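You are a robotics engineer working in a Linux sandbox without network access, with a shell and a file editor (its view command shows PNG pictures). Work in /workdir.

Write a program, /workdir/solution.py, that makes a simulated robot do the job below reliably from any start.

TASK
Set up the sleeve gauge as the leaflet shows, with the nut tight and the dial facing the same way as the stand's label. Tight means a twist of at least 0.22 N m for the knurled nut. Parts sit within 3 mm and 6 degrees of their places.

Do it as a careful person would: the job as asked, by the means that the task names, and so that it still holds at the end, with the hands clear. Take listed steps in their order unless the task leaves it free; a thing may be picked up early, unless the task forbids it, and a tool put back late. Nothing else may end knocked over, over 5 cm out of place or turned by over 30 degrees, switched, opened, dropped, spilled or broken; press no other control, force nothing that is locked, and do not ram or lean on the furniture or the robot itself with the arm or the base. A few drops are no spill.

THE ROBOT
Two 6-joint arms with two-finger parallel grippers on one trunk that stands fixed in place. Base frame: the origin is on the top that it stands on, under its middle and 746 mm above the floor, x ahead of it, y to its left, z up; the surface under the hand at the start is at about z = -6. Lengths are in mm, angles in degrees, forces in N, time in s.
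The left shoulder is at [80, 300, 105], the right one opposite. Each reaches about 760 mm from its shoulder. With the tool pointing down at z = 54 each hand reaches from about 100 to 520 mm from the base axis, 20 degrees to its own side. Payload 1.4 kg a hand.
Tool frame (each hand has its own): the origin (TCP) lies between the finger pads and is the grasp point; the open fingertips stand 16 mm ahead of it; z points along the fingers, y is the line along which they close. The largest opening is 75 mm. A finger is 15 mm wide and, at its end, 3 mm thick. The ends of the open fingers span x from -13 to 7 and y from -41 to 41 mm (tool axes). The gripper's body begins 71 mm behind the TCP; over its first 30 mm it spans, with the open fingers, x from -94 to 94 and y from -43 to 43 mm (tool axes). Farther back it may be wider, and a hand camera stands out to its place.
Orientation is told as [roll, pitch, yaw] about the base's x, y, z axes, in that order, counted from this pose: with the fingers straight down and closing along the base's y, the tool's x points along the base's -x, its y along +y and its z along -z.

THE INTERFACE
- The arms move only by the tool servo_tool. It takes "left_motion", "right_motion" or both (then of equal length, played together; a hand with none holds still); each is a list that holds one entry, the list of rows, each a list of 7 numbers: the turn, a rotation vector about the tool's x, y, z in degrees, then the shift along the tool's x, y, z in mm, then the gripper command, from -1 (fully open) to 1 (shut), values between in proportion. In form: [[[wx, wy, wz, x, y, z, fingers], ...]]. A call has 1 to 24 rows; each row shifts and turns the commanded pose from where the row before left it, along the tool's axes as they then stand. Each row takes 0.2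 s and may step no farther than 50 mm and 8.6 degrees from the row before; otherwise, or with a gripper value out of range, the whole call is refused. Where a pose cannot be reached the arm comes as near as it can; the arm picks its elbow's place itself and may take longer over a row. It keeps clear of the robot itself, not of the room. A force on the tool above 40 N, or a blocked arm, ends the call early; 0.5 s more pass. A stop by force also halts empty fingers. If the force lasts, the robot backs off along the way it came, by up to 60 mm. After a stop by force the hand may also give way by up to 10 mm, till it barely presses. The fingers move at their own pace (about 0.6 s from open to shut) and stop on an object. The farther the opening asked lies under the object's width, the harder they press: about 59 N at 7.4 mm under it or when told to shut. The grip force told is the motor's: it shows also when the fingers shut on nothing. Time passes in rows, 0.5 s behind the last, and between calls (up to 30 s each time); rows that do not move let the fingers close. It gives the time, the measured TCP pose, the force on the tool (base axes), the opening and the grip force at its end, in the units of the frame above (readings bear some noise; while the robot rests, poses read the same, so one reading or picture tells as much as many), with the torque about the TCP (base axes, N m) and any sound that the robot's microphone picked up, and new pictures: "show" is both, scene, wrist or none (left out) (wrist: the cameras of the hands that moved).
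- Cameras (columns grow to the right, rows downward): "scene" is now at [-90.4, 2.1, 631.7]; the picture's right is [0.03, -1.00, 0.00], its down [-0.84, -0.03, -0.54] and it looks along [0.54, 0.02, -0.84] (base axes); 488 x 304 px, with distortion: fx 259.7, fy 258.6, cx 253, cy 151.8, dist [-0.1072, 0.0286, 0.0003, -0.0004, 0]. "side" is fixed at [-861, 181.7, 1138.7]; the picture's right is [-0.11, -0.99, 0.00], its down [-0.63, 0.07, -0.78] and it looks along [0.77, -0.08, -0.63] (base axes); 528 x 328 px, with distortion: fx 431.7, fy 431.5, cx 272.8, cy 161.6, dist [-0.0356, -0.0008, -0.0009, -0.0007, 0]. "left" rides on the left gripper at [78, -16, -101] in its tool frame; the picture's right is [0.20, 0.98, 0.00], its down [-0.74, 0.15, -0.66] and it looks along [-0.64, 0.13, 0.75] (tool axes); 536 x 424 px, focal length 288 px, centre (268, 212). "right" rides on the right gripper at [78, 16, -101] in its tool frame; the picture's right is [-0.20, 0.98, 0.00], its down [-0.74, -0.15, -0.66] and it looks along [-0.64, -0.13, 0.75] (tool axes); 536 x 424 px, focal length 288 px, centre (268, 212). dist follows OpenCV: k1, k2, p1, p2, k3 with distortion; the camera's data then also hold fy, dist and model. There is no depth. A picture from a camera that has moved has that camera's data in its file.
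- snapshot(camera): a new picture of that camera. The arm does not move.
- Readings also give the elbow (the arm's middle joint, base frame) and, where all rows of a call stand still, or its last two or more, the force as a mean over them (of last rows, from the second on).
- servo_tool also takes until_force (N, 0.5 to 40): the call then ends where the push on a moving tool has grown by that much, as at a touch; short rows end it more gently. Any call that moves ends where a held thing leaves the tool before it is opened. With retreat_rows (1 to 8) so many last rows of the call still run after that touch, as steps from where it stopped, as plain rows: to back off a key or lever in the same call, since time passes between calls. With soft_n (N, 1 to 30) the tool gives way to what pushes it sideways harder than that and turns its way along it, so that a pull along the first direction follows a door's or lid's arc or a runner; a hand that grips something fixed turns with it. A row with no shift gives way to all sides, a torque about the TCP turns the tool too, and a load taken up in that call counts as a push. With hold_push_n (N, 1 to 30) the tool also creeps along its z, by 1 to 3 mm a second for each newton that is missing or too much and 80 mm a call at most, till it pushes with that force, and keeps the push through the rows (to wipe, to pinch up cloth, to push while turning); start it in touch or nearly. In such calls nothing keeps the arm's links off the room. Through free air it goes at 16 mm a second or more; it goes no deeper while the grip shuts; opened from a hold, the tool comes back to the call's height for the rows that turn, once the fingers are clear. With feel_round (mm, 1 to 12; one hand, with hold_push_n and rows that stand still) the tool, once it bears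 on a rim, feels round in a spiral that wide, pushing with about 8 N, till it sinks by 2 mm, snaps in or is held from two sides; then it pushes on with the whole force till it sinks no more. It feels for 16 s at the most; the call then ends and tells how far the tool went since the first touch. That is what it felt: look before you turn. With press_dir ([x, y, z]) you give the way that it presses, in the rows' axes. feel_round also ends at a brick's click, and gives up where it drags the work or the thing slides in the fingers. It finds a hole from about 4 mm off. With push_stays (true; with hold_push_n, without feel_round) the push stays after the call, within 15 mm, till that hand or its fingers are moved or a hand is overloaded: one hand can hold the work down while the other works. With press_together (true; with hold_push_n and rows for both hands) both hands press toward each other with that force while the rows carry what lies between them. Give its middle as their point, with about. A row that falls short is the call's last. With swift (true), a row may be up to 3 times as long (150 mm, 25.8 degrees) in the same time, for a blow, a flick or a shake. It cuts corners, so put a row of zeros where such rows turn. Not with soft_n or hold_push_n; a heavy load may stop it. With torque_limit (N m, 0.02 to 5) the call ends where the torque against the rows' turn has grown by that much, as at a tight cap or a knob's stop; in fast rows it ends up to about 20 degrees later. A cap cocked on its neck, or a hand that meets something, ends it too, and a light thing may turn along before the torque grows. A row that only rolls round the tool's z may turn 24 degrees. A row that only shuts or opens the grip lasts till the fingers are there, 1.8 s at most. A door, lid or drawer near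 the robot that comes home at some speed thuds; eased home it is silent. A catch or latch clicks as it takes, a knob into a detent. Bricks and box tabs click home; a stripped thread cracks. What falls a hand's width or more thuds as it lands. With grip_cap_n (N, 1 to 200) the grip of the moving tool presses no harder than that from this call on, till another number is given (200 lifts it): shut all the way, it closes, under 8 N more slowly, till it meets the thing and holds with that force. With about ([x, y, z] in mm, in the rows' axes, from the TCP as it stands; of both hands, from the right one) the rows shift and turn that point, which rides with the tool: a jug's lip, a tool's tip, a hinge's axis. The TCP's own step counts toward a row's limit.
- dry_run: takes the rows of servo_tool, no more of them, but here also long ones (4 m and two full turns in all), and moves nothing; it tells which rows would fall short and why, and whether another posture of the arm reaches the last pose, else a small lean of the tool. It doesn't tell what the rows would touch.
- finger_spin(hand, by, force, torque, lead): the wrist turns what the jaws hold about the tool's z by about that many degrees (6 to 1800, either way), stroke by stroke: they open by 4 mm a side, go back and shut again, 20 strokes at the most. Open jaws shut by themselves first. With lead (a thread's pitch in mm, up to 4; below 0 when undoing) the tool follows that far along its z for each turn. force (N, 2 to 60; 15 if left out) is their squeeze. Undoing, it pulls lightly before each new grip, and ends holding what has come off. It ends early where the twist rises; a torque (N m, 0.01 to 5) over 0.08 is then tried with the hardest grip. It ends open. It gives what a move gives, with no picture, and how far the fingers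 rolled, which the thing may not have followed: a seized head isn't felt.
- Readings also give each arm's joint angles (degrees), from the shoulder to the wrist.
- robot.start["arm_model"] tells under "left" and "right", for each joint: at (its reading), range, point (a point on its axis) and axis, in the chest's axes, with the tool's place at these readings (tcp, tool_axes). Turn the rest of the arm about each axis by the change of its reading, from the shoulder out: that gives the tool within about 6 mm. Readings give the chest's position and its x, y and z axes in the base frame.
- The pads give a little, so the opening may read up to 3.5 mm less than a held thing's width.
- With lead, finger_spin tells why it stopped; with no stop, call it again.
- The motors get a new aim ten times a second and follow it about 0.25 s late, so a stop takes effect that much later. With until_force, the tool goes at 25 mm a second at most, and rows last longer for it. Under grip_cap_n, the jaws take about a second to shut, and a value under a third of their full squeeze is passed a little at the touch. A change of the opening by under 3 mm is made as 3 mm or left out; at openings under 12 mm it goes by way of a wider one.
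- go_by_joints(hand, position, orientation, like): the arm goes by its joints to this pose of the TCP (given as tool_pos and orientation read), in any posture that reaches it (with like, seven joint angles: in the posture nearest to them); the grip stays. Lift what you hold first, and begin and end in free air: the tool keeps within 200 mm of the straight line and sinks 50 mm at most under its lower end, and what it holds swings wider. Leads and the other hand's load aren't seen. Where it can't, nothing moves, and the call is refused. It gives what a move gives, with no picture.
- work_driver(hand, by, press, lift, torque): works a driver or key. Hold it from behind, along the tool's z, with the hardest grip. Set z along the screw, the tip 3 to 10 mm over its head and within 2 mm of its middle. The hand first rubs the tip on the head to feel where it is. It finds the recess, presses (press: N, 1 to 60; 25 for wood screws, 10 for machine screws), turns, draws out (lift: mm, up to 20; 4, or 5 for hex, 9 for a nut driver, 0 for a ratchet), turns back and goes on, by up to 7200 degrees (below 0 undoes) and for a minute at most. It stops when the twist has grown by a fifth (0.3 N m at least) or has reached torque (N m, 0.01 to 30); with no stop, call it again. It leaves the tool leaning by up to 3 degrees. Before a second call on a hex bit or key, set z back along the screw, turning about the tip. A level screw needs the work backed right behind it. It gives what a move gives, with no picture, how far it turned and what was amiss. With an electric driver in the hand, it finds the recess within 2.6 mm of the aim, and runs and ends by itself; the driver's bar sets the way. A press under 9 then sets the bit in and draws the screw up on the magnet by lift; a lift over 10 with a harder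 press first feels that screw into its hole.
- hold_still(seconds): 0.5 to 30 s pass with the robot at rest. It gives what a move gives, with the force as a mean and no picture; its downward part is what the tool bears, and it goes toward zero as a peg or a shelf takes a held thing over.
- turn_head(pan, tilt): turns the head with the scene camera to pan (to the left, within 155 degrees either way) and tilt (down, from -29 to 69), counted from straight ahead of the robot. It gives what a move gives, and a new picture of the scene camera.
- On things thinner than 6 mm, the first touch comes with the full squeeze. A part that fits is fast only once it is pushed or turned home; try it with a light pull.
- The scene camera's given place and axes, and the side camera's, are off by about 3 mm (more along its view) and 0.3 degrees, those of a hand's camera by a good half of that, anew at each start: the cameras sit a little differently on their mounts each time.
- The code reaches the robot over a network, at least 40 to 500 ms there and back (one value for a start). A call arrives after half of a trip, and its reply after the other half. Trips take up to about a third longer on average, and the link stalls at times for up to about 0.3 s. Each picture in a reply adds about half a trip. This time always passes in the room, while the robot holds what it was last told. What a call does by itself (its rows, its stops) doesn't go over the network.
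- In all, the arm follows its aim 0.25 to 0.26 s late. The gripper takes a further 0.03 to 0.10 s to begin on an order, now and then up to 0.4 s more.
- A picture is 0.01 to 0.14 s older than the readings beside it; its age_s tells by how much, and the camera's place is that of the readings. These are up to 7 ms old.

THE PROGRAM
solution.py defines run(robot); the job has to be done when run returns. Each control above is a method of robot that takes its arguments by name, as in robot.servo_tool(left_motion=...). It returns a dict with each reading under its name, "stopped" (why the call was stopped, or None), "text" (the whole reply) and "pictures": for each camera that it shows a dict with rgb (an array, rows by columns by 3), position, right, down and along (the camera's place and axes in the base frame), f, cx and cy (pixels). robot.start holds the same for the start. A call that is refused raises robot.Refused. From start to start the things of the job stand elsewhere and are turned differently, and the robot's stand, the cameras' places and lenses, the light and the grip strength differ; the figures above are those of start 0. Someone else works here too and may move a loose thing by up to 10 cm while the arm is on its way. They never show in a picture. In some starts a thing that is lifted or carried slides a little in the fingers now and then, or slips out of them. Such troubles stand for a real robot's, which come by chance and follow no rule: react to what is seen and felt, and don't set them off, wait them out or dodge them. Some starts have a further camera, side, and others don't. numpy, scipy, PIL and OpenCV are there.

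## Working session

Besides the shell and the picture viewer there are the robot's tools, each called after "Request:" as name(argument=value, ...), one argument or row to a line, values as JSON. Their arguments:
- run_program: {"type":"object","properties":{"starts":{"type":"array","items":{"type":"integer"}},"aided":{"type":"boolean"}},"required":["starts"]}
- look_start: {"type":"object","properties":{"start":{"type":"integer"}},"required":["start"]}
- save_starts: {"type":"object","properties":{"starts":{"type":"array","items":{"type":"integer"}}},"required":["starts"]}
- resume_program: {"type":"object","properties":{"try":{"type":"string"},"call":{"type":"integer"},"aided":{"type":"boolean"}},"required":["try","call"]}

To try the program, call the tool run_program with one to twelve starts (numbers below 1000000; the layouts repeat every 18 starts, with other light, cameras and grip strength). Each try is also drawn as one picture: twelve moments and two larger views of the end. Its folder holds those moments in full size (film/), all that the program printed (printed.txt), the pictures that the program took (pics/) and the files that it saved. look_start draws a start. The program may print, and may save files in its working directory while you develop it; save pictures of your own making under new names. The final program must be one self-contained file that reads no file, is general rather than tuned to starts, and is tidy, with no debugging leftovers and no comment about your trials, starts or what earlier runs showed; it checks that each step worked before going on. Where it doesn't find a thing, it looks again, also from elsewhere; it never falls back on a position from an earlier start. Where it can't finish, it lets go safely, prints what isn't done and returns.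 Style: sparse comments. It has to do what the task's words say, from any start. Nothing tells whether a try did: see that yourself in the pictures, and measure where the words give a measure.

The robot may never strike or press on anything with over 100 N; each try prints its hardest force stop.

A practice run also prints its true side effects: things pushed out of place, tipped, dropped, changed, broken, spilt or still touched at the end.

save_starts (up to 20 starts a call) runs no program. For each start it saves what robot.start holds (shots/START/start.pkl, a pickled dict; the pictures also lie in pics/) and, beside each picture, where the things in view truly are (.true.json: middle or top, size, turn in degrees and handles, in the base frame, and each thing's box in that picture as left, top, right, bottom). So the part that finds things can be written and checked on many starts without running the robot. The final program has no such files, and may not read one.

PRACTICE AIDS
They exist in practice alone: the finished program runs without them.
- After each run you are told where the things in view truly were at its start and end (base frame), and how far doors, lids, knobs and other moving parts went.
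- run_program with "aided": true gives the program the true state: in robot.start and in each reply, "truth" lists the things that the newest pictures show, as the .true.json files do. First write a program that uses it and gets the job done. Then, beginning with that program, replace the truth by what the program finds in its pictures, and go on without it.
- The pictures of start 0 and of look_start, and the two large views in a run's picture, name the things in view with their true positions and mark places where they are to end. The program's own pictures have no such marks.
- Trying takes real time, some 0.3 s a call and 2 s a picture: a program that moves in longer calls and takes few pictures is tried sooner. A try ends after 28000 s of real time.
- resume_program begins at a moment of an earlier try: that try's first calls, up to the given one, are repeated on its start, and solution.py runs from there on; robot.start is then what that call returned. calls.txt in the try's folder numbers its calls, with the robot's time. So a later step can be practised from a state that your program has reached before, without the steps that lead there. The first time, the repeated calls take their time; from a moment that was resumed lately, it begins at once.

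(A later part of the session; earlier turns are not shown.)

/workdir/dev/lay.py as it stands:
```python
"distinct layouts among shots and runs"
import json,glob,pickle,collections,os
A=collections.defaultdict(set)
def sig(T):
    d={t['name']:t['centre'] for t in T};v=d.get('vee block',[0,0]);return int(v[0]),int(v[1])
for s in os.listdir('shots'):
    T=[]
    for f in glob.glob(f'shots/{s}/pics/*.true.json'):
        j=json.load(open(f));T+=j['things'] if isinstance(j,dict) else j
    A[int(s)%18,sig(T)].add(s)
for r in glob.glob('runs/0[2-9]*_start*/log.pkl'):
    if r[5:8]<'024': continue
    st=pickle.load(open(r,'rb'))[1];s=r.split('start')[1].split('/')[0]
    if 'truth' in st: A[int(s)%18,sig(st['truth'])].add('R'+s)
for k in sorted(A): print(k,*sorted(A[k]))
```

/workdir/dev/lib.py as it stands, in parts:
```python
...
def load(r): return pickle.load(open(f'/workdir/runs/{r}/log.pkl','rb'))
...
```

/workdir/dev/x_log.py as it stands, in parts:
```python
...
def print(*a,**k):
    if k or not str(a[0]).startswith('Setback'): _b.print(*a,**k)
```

```bash
cd /workdir && timeout 300 python dev/lay.py | sed 's/ R.*//'; cat dev/tile.py | head -5; python dev/tile.py v/a.png 2 1.7 0 shots/119/pics/000_scene.png shots/119/pics/000_side.png shots/50013/pics/000_scene.png shots/50013/pics/000_side.png
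```

```text
(0, (450, 109)) 0 108 126 144 162 50004
(1, (151, -7)) 1 109 127 145 163 50005
(2, (275, 216)) 110 128 146 164 2 50006
(3, (533, 299)) 111 129 147 165 3 50007
(4, (307, 212)) 112 130 148 166 4 50008
(5, (509, 55)) 113 131 149 167 5 50009
(6, (263, 185)) 114 132 150 168 50010 6
(7, (328, 175)) 133 151 50011 7
(7, (493, 218)) 115 169
(8, (123, 172)) 116 134 152 170 50012 8
(9, (409, 332)) 50013
(9, (468, 293)) 117 135 153 171 9
(10, (443, 160)) 10 100 118 136 154 172 50014
(11, (84, -124)) 101 119 137 155
(11, (465, 389)) 11 173 50015
(12, (148, 257)) 102 12 120 138 156 174 50016
(13, (290, 181)) 103 121 13 139 157 175 50017
(14, (202, -180)) 104 122 14 140 158 176 50000
(15, (394, 293)) 105 123 141 15 159 177 50001
(16, (352, 193)) 106 124 142 16 160 178 50002
(17, (148, 54)) 107 125 143 161 17 179 50003
import sys,cv2,numpy as np,os
# tile.py out cols scale rot files...
out,cols,sc,rot=sys.argv[1],int(sys.argv[2]),float(sys.argv[3]),int(sys.argv[4])
ims=[]
for f in sys.argv[5:]:
```

View /workdir/v/a.png

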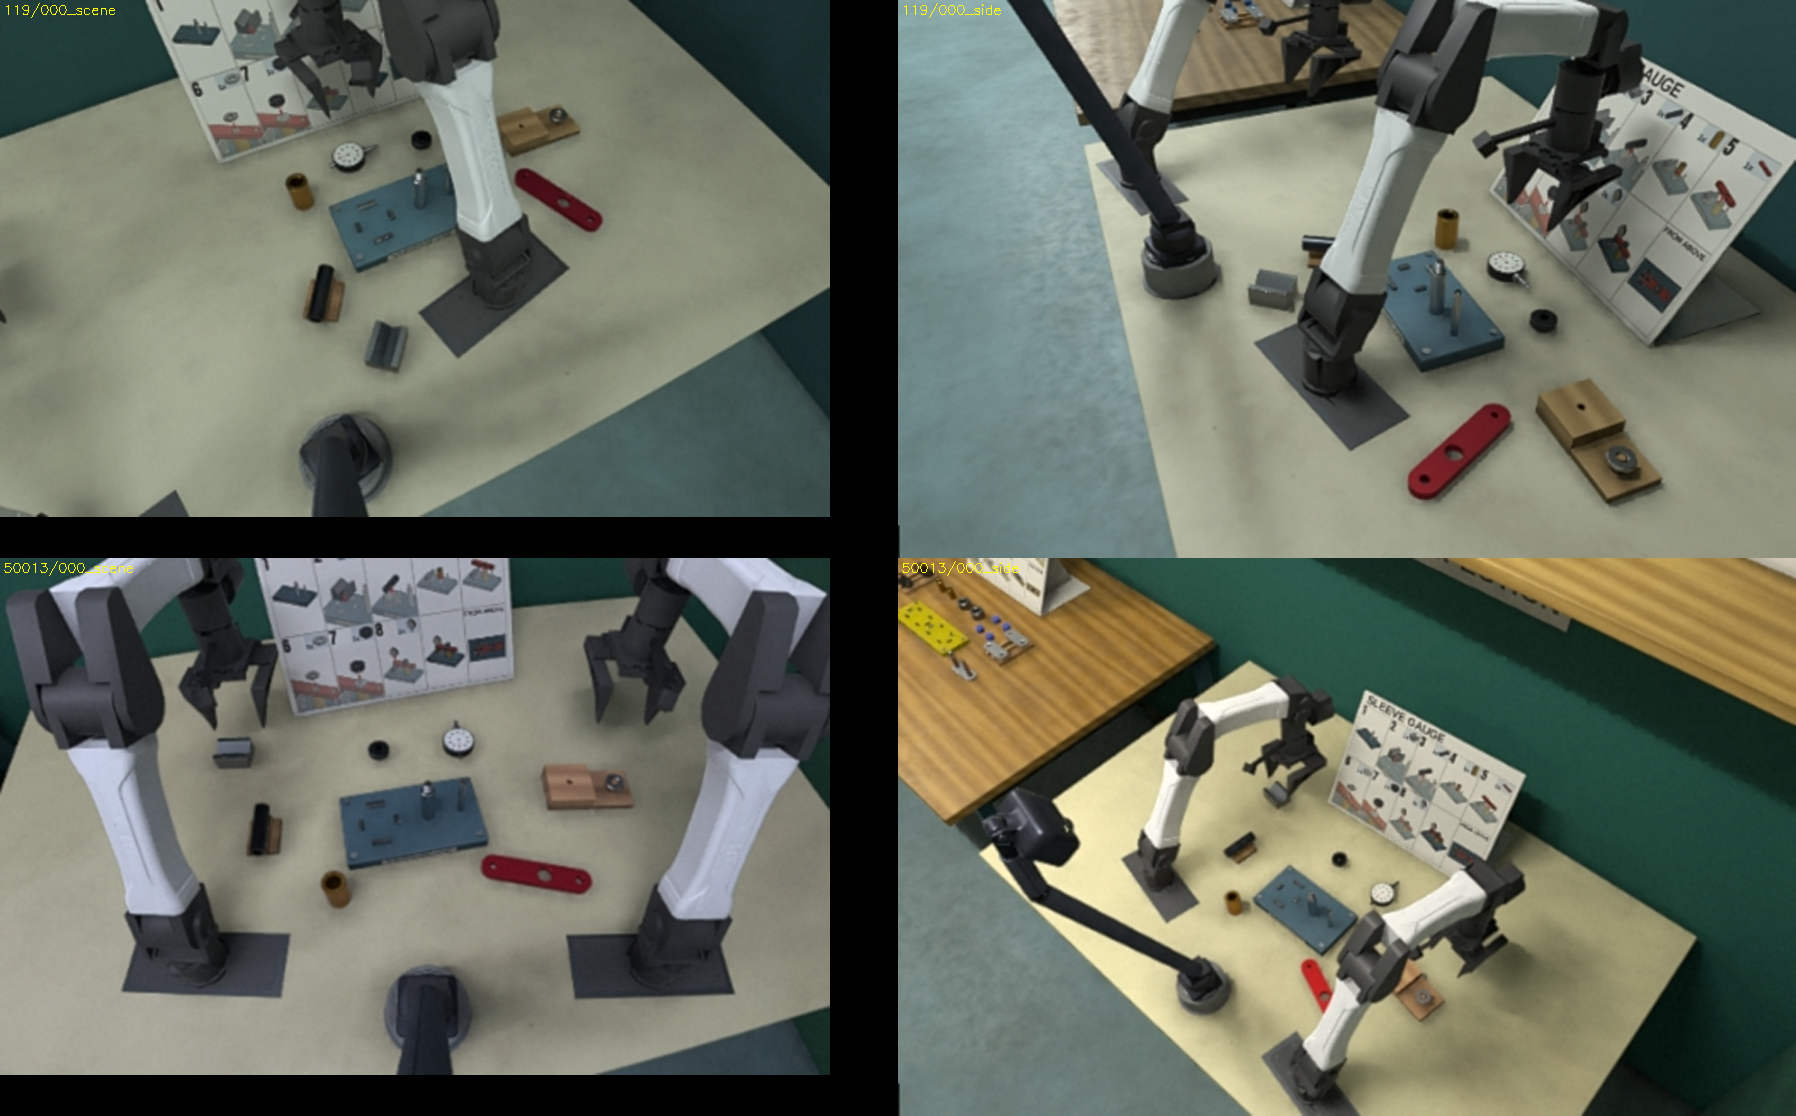

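```bash
cd /workdir && dev/b; python -c "import solution"; rm -f notes.txt
python - <<'E'
import json
for t in json.load(open('/workdir/shots/119/pics/000_scene.true.json')): print(t['name'],t['centre'],t['yaw'])
E
```

```text
Traceback (most recent call last):
  File "<stdin>", line 2, in <module>
TypeError: string indices must be integers, not 'str'
```

Request:
run_program(
  starts=[119,101,50013,115],
  aided=true,
)

```text
start 119: the program ran to its end; ended at 1419 s after 935 calls; force stops 0; side effects: none; picture: runs/036_start119/film.png
truly, at the start (base frame, mm): vee block middle [84.0, -124.0, 14.0], turned -142.0 degrees; test sleeve middle [198.0, -96.0, 28.0], turned -134.0 degrees; brass spacer middle [366.0, -164.0, 26.0], turned 31.0 degrees; gauge arm middle [114.0, -481.0, 5.0], turned -170.0 degrees; thick washer middle [231.0, -603.0, 24.0], turned -105.0 degrees; dial gauge middle [389.0, -279.0, 8.0], turned -8.0 degrees; knurled nut middle [344.0, -387.0, 8.0], turned -178.0 degrees; leaflet middle [568.0, -318.0, 131.0], turned -104.0 degrees; sleeve rest middle [198.0, -96.0, 10.0], turned -134.0 degrees; dial holder middle [241.0, -564.0, 14.0], turned -105.0 degrees
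truly, at the end (base frame, mm): vee block middle [250.0, -224.0, 36.0], turned 77.0 degrees; test sleeve middle [251.0, -224.0, 53.0], turned 77.0 degrees; brass spacer middle [232.0, -297.0, 48.0], turned 60.0 degrees; gauge arm middle [236.0, -286.0, 82.0], turned -104.0 degrees; thick washer middle [232.0, -297.0, 91.0], turned 16.0 degrees; dial gauge middle [250.0, -225.0, 111.0], turned -104.0 degrees; knurled nut middle [233.0, -297.0, 103.0], turned -77.0 degrees; dial holder middle [241.0, -564.0, 14.0], turned -105.0 degrees; sleeve rest middle [197.0, -96.0, 10.0], turned -134.0 degrees; leaflet middle [568.0, -318.0, 131.0], turned -104.0 degrees
The gauge is set up.

start 101: the program ran to its end; ended at 967 s after 476 calls; force stops 0; side effects: none; picture: runs/036_start101/film.png
truly, at the start (base frame, mm): vee block middle [84.0, -124.0, 13.0], turned -142.0 degrees; test sleeve middle [198.0, -96.0, 27.0], turned -134.0 degrees; brass spacer middle [366.0, -164.0, 26.0], turned 31.0 degrees; gauge arm middle [114.0, -481.0, 4.0], turned -170.0 degrees; thick washer middle [231.0, -603.0, 23.0], turned -105.0 degrees; dial gauge middle [389.0, -279.0, 7.0], turned -8.0 degrees; knurled nut middle [344.0, -387.0, 7.0], turned -178.0 degrees; leaflet middle [568.0, -318.0, 131.0], turned -104.0 degrees; sleeve rest middle [198.0, -96.0, 9.0], turned -134.0 degrees; dial holder middle [241.0, -564.0, 13.0], turned -105.0 degrees
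truly, at the end (base frame, mm): vee block middle [84.0, -124.0, 13.0], turned -142.0 degrees; test sleeve middle [289.0, 2.0, 10.0], turned -120.0 degrees; brass spacer middle [366.0, -164.0, 26.0], turned 31.0 degrees; gauge arm middle [114.0, -481.0, 4.0], turned -170.0 degrees; thick washer middle [231.0, -603.0, 23.0], turned -105.0 degrees; dial gauge middle [389.0, -279.0, 7.0], turned -8.0 degrees; knurled nut middle [344.0, -387.0, 7.0], turned -178.0 degrees; dial holder middle [241.0, -564.0, 13.0], turned -105.0 degrees; sleeve rest middle [198.0, -96.0, 9.0], turned -134.0 degrees; leaflet middle [568.0, -318.0, 131.0], turned -104.0 degrees
Not done: vee block, sleeve, spacer, gauge arm, washer, nut, dial

start 50013: the program ran to its end; ended at 1253 s after 831 calls; force stops 0; side effects: none; picture: runs/036_start50013/film.png
truly, at the start (base frame, mm): vee block middle [409.0, 332.0, 14.0], turned -178.0 degrees; test sleeve middle [251.0, 251.0, 28.0], turned -85.0 degrees; brass spacer middle [156.0, 126.0, 27.0], turned 109.0 degrees; gauge arm middle [190.0, -156.0, 5.0], turned -101.0 degrees; thick washer middle [342.0, -297.0, 24.0], turned -88.0 degrees; dial gauge middle [445.0, -49.0, 8.0], turned 94.0 degrees; knurled nut middle [416.0, 85.0, 8.0], turned 112.0 degrees; dial holder middle [341.0, -257.0, 14.0], turned -88.0 degrees; sleeve rest middle [251.0, 251.0, 10.0], turned -85.0 degrees; leaflet middle [645.0, 65.0, 132.0], turned -76.0 degrees
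truly, at the end (base frame, mm): vee block middle [267.0, 74.0, 36.0], turned 102.0 degrees; test sleeve middle [266.0, 74.0, 54.0], turned -78.0 degrees; brass spacer middle [281.0, 1.0, 49.0], turned 86.0 degrees; gauge arm middle [280.0, 13.0, 82.0], turned -79.0 degrees; thick washer middle [282.0, 1.0, 91.0], turned 44.0 degrees; dial gauge middle [268.0, 74.0, 111.0], turned -78.0 degrees; knurled nut middle [282.0, 1.0, 103.0], turned 147.0 degrees; sleeve rest middle [251.0, 251.0, 10.0], turned -85.0 degrees; dial holder middle [341.0, -257.0, 14.0], turned -88.0 degrees
The gauge is set up.

start 115: the program ran to its end; ended at 1404 s after 856 calls; force stops 0; side effects: none; picture: runs/036_start115/film.png
truly, at the start (base frame, mm): vee block middle [493.0, 218.0, 14.0], turned 98.0 degrees; test sleeve middle [409.0, 381.0, 28.0], turned -67.0 degrees; brass spacer middle [479.0, -89.0, 27.0], turned -10.0 degrees; gauge arm middle [212.0, -171.0, 5.0], turned 63.0 degrees; thick washer middle [289.0, -247.0, 24.0], turned -115.0 degrees; dial gauge middle [77.0, -138.0, 8.0], turned -81.0 degrees; knurled nut middle [407.0, -155.0, 8.0], turned 62.0 degrees; sleeve rest middle [409.0, 381.0, 10.0], turned -67.0 degrees; dial holder middle [306.0, -210.0, 14.0], turned -115.0 degrees; leaflet middle [661.0, -61.0, 132.0], turned -108.0 degrees
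truly, at the end (base frame, mm): vee block middle [330.0, 121.0, 36.0], turned 75.0 degrees; test sleeve middle [331.0, 121.0, 54.0], turned -105.0 degrees; brass spacer middle [312.0, 49.0, 49.0], turned 24.0 degrees; gauge arm middle [316.0, 61.0, 82.0], turned -105.0 degrees; thick washer middle [312.0, 49.0, 91.0], turned -77.0 degrees; dial gauge middle [332.0, 121.0, 111.0], turned -105.0 degrees; knurled nut middle [312.0, 49.0, 103.0], turned 101.0 degrees; dial holder middle [306.0, -210.0, 14.0], turned -115.0 degrees; sleeve rest middle [408.0, 382.0, 10.0], turned -67.0 degrees
The gauge is set up.
```

```bash
cd /workdir && dev/s 036 && dev/n 036_start101 | head -120
```

```text
101 aaa!40! |vee:a!65!aaaaRs!102!!104!!106!!108!!110!!112!!114!!116!!118! [476/118] cpu293
115  |vee:L |sle:L |spa:R |gau:RsR |was:R |nut:R(145,t30.0) |dia:Lb [856/95] cpu77
119  |vee:R |sle:aaaaR |spa:R |gau:R |was:R |nut:R(180,t0.0) |dia:R [935/132] cpu116
50013  |vee:L |sle:L |spa:L |gau:L |was:R |nut:L(180,t6.0) |dia:RsL [831/94] cpu80
101 [148/40] washer is not in sight;101 [249/65] vee block cannot be taken where it lies;101 [404/102] vee block cannot be taken where it lies;101 [413/104] vee block cannot be taken where it lies;101 [421/106] vee block cannot be taken where it lies;101 [429/108] vee block cannot be taken where it lies;101 [437/110] vee block cannot be taken where it lies;101 [445/112] vee block cannot be taken where it lies;101 [453/114] vee block cannot be taken where it lies;101 [461/116] vee block cannot be taken where it lies;101 [469/118] vee block cannot be taken where it lies;115 [514/80] pull 65 1.0;119 [636/119] pull 130 0.8;50013 [485/75] pull 150 2.2;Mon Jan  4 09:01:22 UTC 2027
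[52/14] leaflet 10.7702299810946 0.17738392494882874 [0 0 2.5 -5.3 -25.7 0.]
[66/17] sight stand 0.05 n824 [0 -1.9 3.2 8.3 -0.6 -7.7] 
[66/17] sight stand 0.06 n794 [3.2 -1.3 2.6 9.6 -0.1 -16.2] 
[66/17] sight stand 0.05 n738 [-1.4 -0.9 -2.3 -0.9 1 -1.4] 
[125/34] askew washer [43.1 182.2 32.] [0 1 0.2] 0.27867378098180917 0.34871497581173483
[135/37] askew washer [301.1 -185.1 2.9] [-0.2 -1 0.2] 0.28539670639007125 0.26686415057287516
[148/40] askew washer [173.6 580.9 3.2] [-0.4 0.9 0.2] 0.18493767714219617 0.17139912597467985
[148/40] SETBACK the washer is not in sight
[148/40] == vee block
[249/65] askew vee block [12.6 152.9 52.3] [0.4 -0.2 -0.9] 0.4229764838544017 0.45213108356757176
[249/65] SETBACK the vee block cannot be taken where it lies
[262/68] askew vee block [39.6 166 20.5] [0 -0.9 -0.3] 0.17153360365050738 0.05119510346609951
[349/91] askew vee block [61.4 161.5 13.5] [0 -0.7 -0.7] 0.16335367911076723 0.05188697071972655
[359/94] askew vee block [30 168.9 15.1] [0.4 -0.1 -0.9] 0.2788469637238308 0.08427454813419476
[369/97] askew vee block [81.4 -125.2 19.7] [0 0 1.] 0.5058456016259809 0.6176392124998366
[376/99] plan sleeve right grasp 11 site 3 cost 4.3 pick 0.2 put 0.1
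[385/100] sight sleeve 0.54 n158 [0.3 0.4 0.2 -0.6 0.5 -1.6] 
[387/101] sight sleeve 0.51 n179 [0.4 0.5 0.2 -0.6 1 -1.1] 
[390/101] grasp miss [-0.6 0 0 -0.1 0.2 0.9] tilt 0.0
[391/101] width 23.3
[396/102] hold sleeve 0.66 n133 [0 -0.1 0.1 0.8 0 -0.4]
[396/102] off [-0.4 0.7 -0.3 -5.2 -2.6 23.3]
[400/102] lowered sleeve 0.4 [-0.3 -0.8 0.4] tilt 1.0
[404/102] SETBACK the vee block cannot be taken where it lies
[413/104] SETBACK the vee block cannot be taken where it lies
[421/106] SETBACK the vee block cannot be taken where it lies
[429/108] SETBACK the vee block cannot be taken where it lies
[437/110] SETBACK the vee block cannot be taken where it lies
[445/112] SETBACK the vee block cannot be taken where it lies
[453/114] SETBACK the vee block cannot be taken where it lies
[461/116] SETBACK the vee block cannot be taken where it lies
[469/118] SETBACK the vee block cannot be taken where it lies
[476/118] cpu 293
```

```bash
cd /workdir && wc -l src/*.py && cat src/i_job.py src/j_job.py
```

```text
  140 src/a_geom.py
  113 src/b_shape.py
  200 src/c_parts.py
  188 src/d_vision.py
  149 src/e_rig.py
  177 src/f_arm.py
  127 src/g_room.py
  387 src/h_scene.py
  245 src/i_job.py
  187 src/j_job.py
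 1913 total


# ---------------------------------------------------------------- handling

GAPE = 16


class Site:
    """A place for a part: `seat` in the frame of the thing `base`, or on the table if there is none.
    The part meets it `entry` above the seat, and is let go `drop` above it."""

    def __init__(self, base, seat, entry=0.0, drop=0.0, cost=0.0):
        self.base, self.seat, self.entry, self.drop, self.cost = base, seat, entry, drop, cost
        self.lift = max(entry + 14, 32)

    @property
    def T(self):
        return self.base.T @ self.seat if self.base else self.seat


class Handling(Scene):
    """Taking parts and putting them down."""

    def in_seat(self, part, T):
        seat = part.home
        miss = min((gap(seat @ like, T) for like in part.alike), key=norm)
        if part.round:
            miss[:3] -= seat[:3, 2] * (miss[:3] @ seat[:3, 2])
        return norm(miss[3:]) < 2.3 and norm(miss[:3] / [8, 8, 4]) < 1

    def stopovers(self, part, rests=()):
        """Free places where a part can be laid down and taken anew."""
        free = cv2.distanceTransform((self.bare & ~self.taken(part)).astype(np.uint8), cv2.DIST_L2, 5) * 3
        reach = np.sort([norm(TABLE[..., :2] - arm.base[:2, 3], axis=2) for arm in self.arms], 0)
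        merit = np.minimum(free - min(part.radius, 40) - 15, 40) * (abs(reach[0] - 345) < 125) / (1 + reach[1] / 200)
        rests = rests or [rest for rest in part.rests if np.allclose(rest, part.resting(rest))]
        sites = []
        for _ in range(8):
            if merit.max() > 0:
                spot = TABLE.reshape(-1, 3)[merit.argmax()].astype(float)
                merit *= norm(TABLE - spot, axis=2) > 100
                sites += [Site(None, flat(spot, yaw) @ rest, cost=2.0 * (k > 0))
                          for k, rest in enumerate(rests) for yaw in part.headings(rest) if yaw % 30 == 0]
        sites = [site for site in sites
                 if sample(free, (apply(site.T, part.shape.corners) - TABLE[0, 0])[:, 1::-1] / 3).min() > 12]
        if part is self.dial:
            holes = [(self.holder, (-35, 0, 63), 5.0), (self.beam, part.seat[:3, 3], 3.0)][:1 + (self.beam in self.fitted)]
            sites += [Site(base, flat(at, yaw) @ spin(X, 90), part.entry, cost=cost)
                      for base, at, cost in holes if base.T is not None for yaw in every(10)]
        return sites

    def plan(self, part, goals):
        """The next carry on the cheapest way to a goal: arm, grasp, site, and how the part is
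        counted among its like poses at either end."""
        rooms = [self.room(arm, part) for arm in self.arms]
        sites, table = [], []
        for more in (lambda: [Site(None, part.T, cost=np.inf), *goals], lambda: self.stopovers(part)):
            for site in more():
                sites.append(site)
                table.append([room.stations(arm, up(site.drop) @ site.T @ part.alike, part.grasps, part.widths, site.lift)
                              for arm, room in zip(self.arms, rooms)])
            costs, extra = np.min(table, 2), np.array([site.cost for site in sites])
            ahead = np.where([site in goals for site in sites], 0, np.inf)
            for _ in range(4):
                onward = costs + (ahead + extra)[:, None, None]
                total = costs + onward.min(0) + part.costs + 4
                ahead = np.minimum(ahead, total.min((1, 2)))
            if ahead[0] < 15:
                break
        if not np.isfinite(ahead[0]):
            return None
        a, g = np.unravel_index(total[0].argmin(), total[0].shape)
        n = onward[:, a, g].argmin()
        note(f'  plan {part.name} {self.arms[a].hand} grasp {g} site {n} cost {ahead[0]:.1f} pick {costs[0, a, g]:.1f} put {costs[n, a, g]:.1f}')
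        return self.arms[a], g, sites[n], *(part.alike[table[k][a][:, g].argmin()] for k in (0, n))

    @staticmethod
    def hover(arm, tool):
        return next((height for height in (55, 44) if arm.reach(up(height) @ tool)[1] > 3), 32)

    def approves(self, arm, tool, lift):
        """Whether the robot is willing to come down to a pose."""
        above, down = arm.posture(up(np.array([lift, 0])) @ tool)
        with contextlib.suppress(Setback):
            if arm.permits([*self.room(arm).route(arm, above), down]):
                return True
        arm.bar(down)
        return False

    def fetch(self, part, goals):
        """Takes a part by a plan that the robot approves of; gives the arm, the site and the like pose."""
        for _ in range(12):
            if (plan := self.plan(part, goals)) is None:
                break
            arm, g, site, taken_as, put_as = plan
            self.park(self.other(arm))
            arm.grip(part.widths[g] + GAPE)
            start, end = part.T @ taken_as @ part.grasps[g], site.T @ put_as @ part.grasps[g]
            if self.approves(arm, start, self.hover(arm, start)) and self.approves(arm, end, site.lift):
                self.take(arm, part, g, taken_as)
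                return arm, site, put_as
        raise OutOfReach(f'the {part.name} cannot be taken where it lies')

    def make_room(self, part):
        """Lays aside a loose part that is close to this one."""
        def distance(other):
            return norm((other.T - part.T)[:2, 3])
        loose = [p for p in self.parts if p is not part and p.T is not None and p not in self.fitted]
        for neighbour in sorted(loose, key=distance):
            if distance(neighbour) < 150:
                with contextlib.suppress(OutOfReach):
                    self.find(neighbour)
                    sites = [site for site in self.stopovers(neighbour) if distance(site) > 180]
                    return self.place(*self.fetch(neighbour, sites))

    def approach(self, arm, part, grasp):
        """Brings the open fingers round a part, looking on the way; gives the part's pose."""
        hover = self.hover(arm, part.T @ grasp)
        self.move(arm, arm.posture(up(hover) @ part.T @ grasp))
        for height in (hover / 2, 4):
            T = self.sight(self.look(arm), part)
            if T is None:
                raise Setback(f'the {part.name} has been moved')
            arm.glide(up(height) @ T @ grasp)
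        arm.settle(T @ grasp)
        return T

    def take(self, arm, part, g, like):
        grasp, width = like @ part.grasps[g], part.widths[g]
        T = self.approach(arm, part, grasp)
        held = inv(T @ like) @ arm.tool @ pose(p=PAD)
        note('  grasp miss', gap(T @ grasp, arm.tool), 'tilt', angle(arm.tool[:3, 2], -Z).round())
        arm.grip(0)
        note('  width', arm.width)
        if abs(arm.width + 1 - width) > 4:
            arm.grip(width + GAPE)
            raise Setback(f'the fingers did not close on the {part.name}')
        # Closing fingers square the part up and centre it between them.
        across = part.grasps[g][:3, 1]
        held = nudge(held, np.r_[np.degrees(np.cross(held[:3, 1], across)), -across * (held[:3, 3] @ across)])
        if part.level and norm((T - self.stand.T)[:2, 3]) > 90:
            part.origins = [Site(None, T, drop=1.0, cost=-0.5)]
        arm.load, arm.hold, arm.girth, part.T = part, pose(p=PAD) @ inv(held), arm.width, None
        self.withdraw(arm)

    def check_hold(self, arm, view):
        """Measures how the part sits in the fingers."""
        tool, part = arm.tool, arm.load
        axes = np.kron(np.eye(2), tool[:3, :3])
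        firm, slid = (axes * np.square(spread) @ axes.T for spread in ([0.5, 0.9, 0.5, 0.7, 0.3, 0.7], [1, 6, 1, 4, 0.4, 4]))
        fits = [Fit([view], part.shape, tool @ arm.hold, spread, self.others(part), reach)
                for spread, reach in ((firm, 6), (slid, 16))]
        moved = fits[1].score > fits[0].score + 0.06
        note('    hold', part.name, f'{fits[0].score:.2f} n{fits[0].count}', gap(arm.hold, inv(tool) @ fits[0].T), *[f'SLID {fits[1].score:.2f}', gap(arm.hold, inv(tool) @ fits[1].T)] * int(moved))
        arm.hold = inv(tool) @ fits[int(moved)].blend(view, tool @ arm.hold, slid if moved else firm)
        if part in (self.nut, self.dial) and self.vote(view, part, tool @ arm.hold) < -1.5:
            arm.hold = arm.hold @ OVER
            raise Setback(f'the {part.name} is held the wrong way round')

    def line_up(self, arm, site, like, aside):
        """Brings the held part just above its site; gives the tool's pose for the seat and the part's foot."""
        for height in (site.entry + 7, site.entry + 3)[:1 + bool(site.base)]:
            view = self.look(arm)
            self.check_hold(arm, view)
            base = self.sight(view, site.base) if site.base else None
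            T = pose(p=aside) @ (site.T if base is None else base @ site.seat) @ like
            tool = T @ inv(arm.hold)
            foot = apply(inv(tool), np.r_[T[:2, 3], apply(T, arm.load.shape.corners)[:, 2].min()])
            note('    off', gap(up(height) @ T, arm.tool @ arm.hold))
            arm.settle(up(height) @ tool, foot, 0.6 if site.base else 1.5)
        return tool, foot

    def lower(self, arm, tool, foot, bottom):
        """Lowers the held part step by step; gives the height at which it stopped."""
        def height():
            return (apply(arm.tool, foot) - apply(tool, foot))[2]
        level = height()
        while height() > bottom + 0.7 and level > height() - 6:
            level = min(level - (2.5 if level > bottom + 2 else 1.5), height() - 1)
            arm.correct(up(level) @ tool, foot)
            fine(f'      level {level:.1f}', apply(arm.tool, foot) - apply(tool, foot), gap(tool, arm.tool)[:3], np.array(arm.reply[arm.hand + '_force']))
        return height()

    def put(self, arm, site, like):
        self.move(arm, arm.posture(up(site.lift) @ site.T @ like @ inv(arm.hold)))
        for aside in [np.zeros(3)] * 2 + list(circle(1.3, 5)):
            tool, foot = self.line_up(arm, site, like, aside)
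            left = self.lower(arm, tool, foot, site.drop)
            note('  lowered', arm.load.name, f'{left - site.drop:.1f}', apply(arm.tool, foot) - apply(tool, foot), 'tilt', angle(arm.tool[:3, 2], -Z).round())
            if left < site.drop + np.clip(site.entry / 3, 3, 9):
                if site.drop:
                    arm.settle(up(site.drop) @ tool, foot, 0.8)
                return
            note('  BLOCKED')
            arm.glide(up(max(4, site.entry + 7 - left)) @ arm.tool)
        raise Setback(f'the {arm.load.name} does not go in')

    def release(self, arm, T):
        arm.relax()
        arm.load.T, arm.load.level, arm.load = T, True, None
        arm.grip(arm.width + GAPE)
        self.withdraw(arm)

    def place(self, arm, site, like):
        self.put(arm, site, like)
        self.release(arm, site.T)

    def set_aside(self, arm):
        """Puts down what the hand holds, wherever that is easiest."""
        part, room, grasp = arm.load, self.room(arm), inv(arm.hold)[None]
        hanging = part.resting(pose(DOWN @ arm.hold[:3, :3]))
        for sites in (self.stopovers(part) + part.origins, self.stopovers(part, [hanging])):
            costs = np.array([room.stations(arm, site.T @ part.alike, grasp, np.array([arm.width]), site.lift, 1)[:, 0]
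                              + 10 * site.cost for site in sites])
            if np.isfinite(costs).any():
                n, k = np.unravel_index(costs.argmin(), costs.shape)
                return self.place(arm, sites[n], part.alike[k])
        raise Setback(f'there is no place to put the {part.name} down')

    def recover(self):
        """After a setback, gets the hands empty and out in the open."""
        for arm in self.arms:
            if arm.load:
                with contextlib.suppress(Setback):
                    arm.grip(0)
            if not arm.parked and self.room(arm).clearance(arm, arm.q[None])[0] < 20:
                arm.relax()
                if not arm.load and arm.width > arm.opening + 2:
                    arm.grip(arm.width + GAPE)
                self.withdraw(arm)
            arm.regain()
            if arm.load:
                self.set_aside(arm)

    def withdraw(self, arm):
        """Takes the hand straight up, or back along its fingers, as far as it may go."""
        tool = arm.tool
        for back, length in itertools.product((0, 0.5, 2), (48, 32, 20)):
            goal = pose(p=length * unit(Z - back * tool[:3, 2])) @ tool
            q, room = arm.reach(goal)
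            if room > 0 and arm.reach(tool)[1] > -3:
                if arm.permits([np.clip(q + arm.trim + arm.DRAG * np.sign(q - arm.q), *arm.limits)]):
                    return arm.glide(goal)
        if arm.permits([q := arm.q - 6 * np.eye(6)[1]]):
            arm.follow([q], 0.4)


# ----------------------------------------------------------------- the job

PITCH, TIGHT = 1.75, 0.4  # the twist that is read includes some friction of the joints


class Job(Handling):
    """The leaflet's steps, each one checked and tried again if need be."""

    troubled = False

    def seated(self, part, views):
        """Whether the views show a part in its seat, rather than somewhere near it."""
        seat, others = part.home, self.others(part)
        fit = Fit(views, part.shape, seat, [0.02, 0.02, 2, 2, 2, 0.1], others)
        rival = max((Fit(views, part.shape, up(h) @ seat, [3] * 6, others, 12) for h in (0, 6)), key=lambda f: f.score)
        note('  seated', part.name, f'{fit.score:.2f} n{fit.count}', gap(seat, fit.T)[2:], f'{rival.score:.2f}', gap(seat, rival.T))
        part.level = fit.score > 0.25 and self.in_seat(part, (rival if rival.score > fit.score + 0.12 else fit).T)
        part.T = fit.T if part.level else rival.T
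        return part.level

    def views_of(self, part):
        """Two views of a part's seat, each placed by the part's base as it shows there."""
        views = [self.look(arm) for arm in self.arms if not arm.parked]
        views += self.inspect(part.home[:3, 3], 200, 2 - len(views), earlier=views)
        seen = [(view, inv(T) @ view.T) for view in views if (T := self.sight(view, part.base)) is not None]
        for view, eye in seen:
            view.T = part.base.T @ eye
        return views

    def confirm(self, part):
        views = self.views_of(part)
        if self.seated(part, views) and part is self.dial and self.turned_over(views, part, part.T):
            part.T = part.T @ OVER
        return part.level and self.in_seat(part, part.T)

    def about_stud(self, tool, degrees):
        axis = self.nut.home
        return axis @ spin(Z, degrees) @ inv(axis) @ tool

    def arc(self, arm, room, tool, lift):
        """How far the tool can swing about the stud either way, at this height and lifted."""
        yaws = np.arange(-235, 236, 5)
        (q, low), (_, high) = (arm.reach(self.about_stud(up(h) @ tool, yaws)) for h in (0, lift))
        free = room.clearances(arm, np.nan_to_num(q), 50)
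        good = (low > 4) & (high > 3) & (free[:, 6:].min(1) > 0) & (free[:, 30:].min(1) > 10)
        runs = ndimage.label(good | (yaws == 0))[0]
        return yaws[runs == runs[yaws == 0]][[0, -1]]

    def stroke(self, arm, start, degrees, step):
        """Turns the held nut clockwise; tells whether it came tight."""
        for turns in np.linspace(0, degrees, 4 * (degrees // step + 1) + 1)[1:].reshape(-1, 4):
            arm.trail(up(-turns * PITCH / 360) @ self.about_stud(start, -turns), 1)
            if arm.twist > TIGHT:
                arm.send([arm.aim] * 4)
            fine('      twist', turns[-1], arm.twist, arm.aim - arm.q, arm.reply[f'{arm.hand}_gripper_force'])
            if tight := arm.twist > TIGHT:
                break
        arm.relax()
        return tight

    def start_nut(self, arm, site, like):
        """Presses the nut on the stud and turns it, till it stands a light pull; gives how far it was turned."""
        low, high = self.arc(arm, self.room(arm), site.T @ like @ inv(arm.hold), site.lift)
        high = min(high - 5, max(0, low + 160))
        span, like = max(0, high - low - 5), spin(Z, high) @ like
        for _ in range(6):
            self.put(arm, site, like)
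            self.stroke(arm, up(-3) @ site.T @ like @ inv(arm.hold), span, 15)
            height = arm.tool[2, 3]
            arm.settle(up(9) @ arm.tool, tolerance=3.5, tries=3)
            note('  pull', span, f'{arm.tool[2, 3] - height:.1f}', np.array(arm.reply[arm.hand + '_force']), gap(site.T, arm.tool @ arm.hold)[3:])
            if arm.tool[2, 3] < height + 4.4:
                break
            arm.glide(up(8) @ arm.tool)
        self.release(arm, site.T)
        return span

    def run_nut_down(self, turned):
        nut, seat, options = self.nut, self.nut.home, []
        for arm in self.arms:
            room = self.room(arm, nut)
            costs = room.stations(arm, seat @ nut.alike, nut.grasps, nut.widths, 30)
            for g in np.flatnonzero(np.isfinite(costs.min(0)) & (nut.costs == 0)):
                tool = seat @ nut.alike[costs[:, g].argmin()] @ nut.grasps[g]
                low, high = self.arc(arm, room, tool, 30)
                span = min(high - low - 5, 180)
                options.append((span - 5 * costs[:, g].min(), span, arm, self.about_stud(tool, (low + high + span) / 2)))
        _, span, arm, tool = max(options, key=lambda option: option[0], default=(0, 0, None, None))
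        if span < 15:
            raise Setback('there is no room to turn the nut')
        note('  strokes', arm.hand, span, 'tilt', angle(tool[:3, 2], -Z).round(), 'first', turned)
        self.park(self.other(arm))
        arm.grip(52)
        self.move(arm, arm.posture(up(30) @ tool))
        tight = 0
        while (left := nut.entry - turned * PITCH / 360) > -6:
            start, nut.T, nut.level = up(max(0, left)) @ tool, up(max(0, left)) @ seat, False
            arm.settle(start)
            arm.grip(28)
            if abs(arm.width - 35) > 3:
                break
            tight = tight + 1 if self.stroke(arm, up(-1) @ arm.tool, span, 21 if left > 2 else 7) else 0
            arm.grip(52)
            if tight == 2:
                note('  tight after', turned)
                return self.withdraw(arm)
            back = (heading(start[:3, 1]) - heading(arm.tool[:3, 1]) + 30) % 360 - 30
            arm.trail(self.about_stud(start, np.linspace(-back, 0, 30)), 1)
            turned += back
        raise Setback('the nut does not come tight')

    def attempt(self, part):
        """One carry of a part toward its seat; tells whether it is seated after that."""
        goal = Site(part.base, part.seat, part.entry, part.drop)
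        if part is self.nut:
            goal = Site(self.stand, up(part.entry) @ part.seat, 2)
        elif part.T is not None and not part.level and norm((part.T - goal.T)[:2, 3]) < 40 and self.confirm(part):
            return True
        self.find(part)
        offset = (part.T - goal.T)[:3, 3]
        if part is self.nut and norm(offset[:2]) < 3 and angle(part.T[:3, 2], Z) < 12:
            self.run_nut_down(-offset[2] * 360 / PITCH)
        elif self.in_seat(part, part.T):
            return True
        else:
            try:
                arm, site, like = self.fetch(part, [goal])
            except OutOfReach:
                self.make_room(part)
                raise
            if part is self.nut and site is goal:
                self.run_nut_down(self.start_nut(arm, site, like))
            else:
                self.place(arm, site, like)
            if site is not goal:
                return False
        return self.confirm(part)

    def persist(self, step, *arguments, tries=10):
        """Repeats a step until it tells of success, getting over setbacks in between."""
        for _ in range(tries):
            try:
                if self.troubled:
                    self.recover()
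                self.troubled = False
                if step(*arguments):
                    return True
            except (Setback, self.robot.Refused, ValueError) as trouble:
                print('Setback:', trouble)
                note('SETBACK', trouble, *[traceback.format_exc()] * (not isinstance(trouble, Setback)))
                self.troubled = True
        return False

    def assemble(self):
        if not self.persist(self.survey, tries=3):
            return
        for part in self.parts:
            if part.T is None:
                self.persist(self.find, part, tries=1)
        for part in self.parts:
            note('==', part.name)
            if part is self.beam and not self.persist(self.confirm, self.sleeve, tries=3):
                if not self.persist(self.attempt, self.sleeve, tries=4):
                    return self.fitted.remove(self.sleeve)
            if part is self.dial:
                self.persist(self.confirm, self.beam, tries=2)
            if not self.persist(self.attempt, part):
                return
            self.fitted.append(part)

    def stand_back(self):
        self.recover()
        for arm in self.arms:
            self.park(arm)
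        return True


def run(robot):
    job = Job(robot)
    job.assemble()
    clear = job.persist(job.stand_back, tries=3)
    if missing := [part.name for part in job.parts if part not in job.fitted]:
        print('Not done:', ', '.join(missing))
    else:
        print('The gauge is set up.' if clear else 'The gauge is set up, but the hands are not clear of it.')
```

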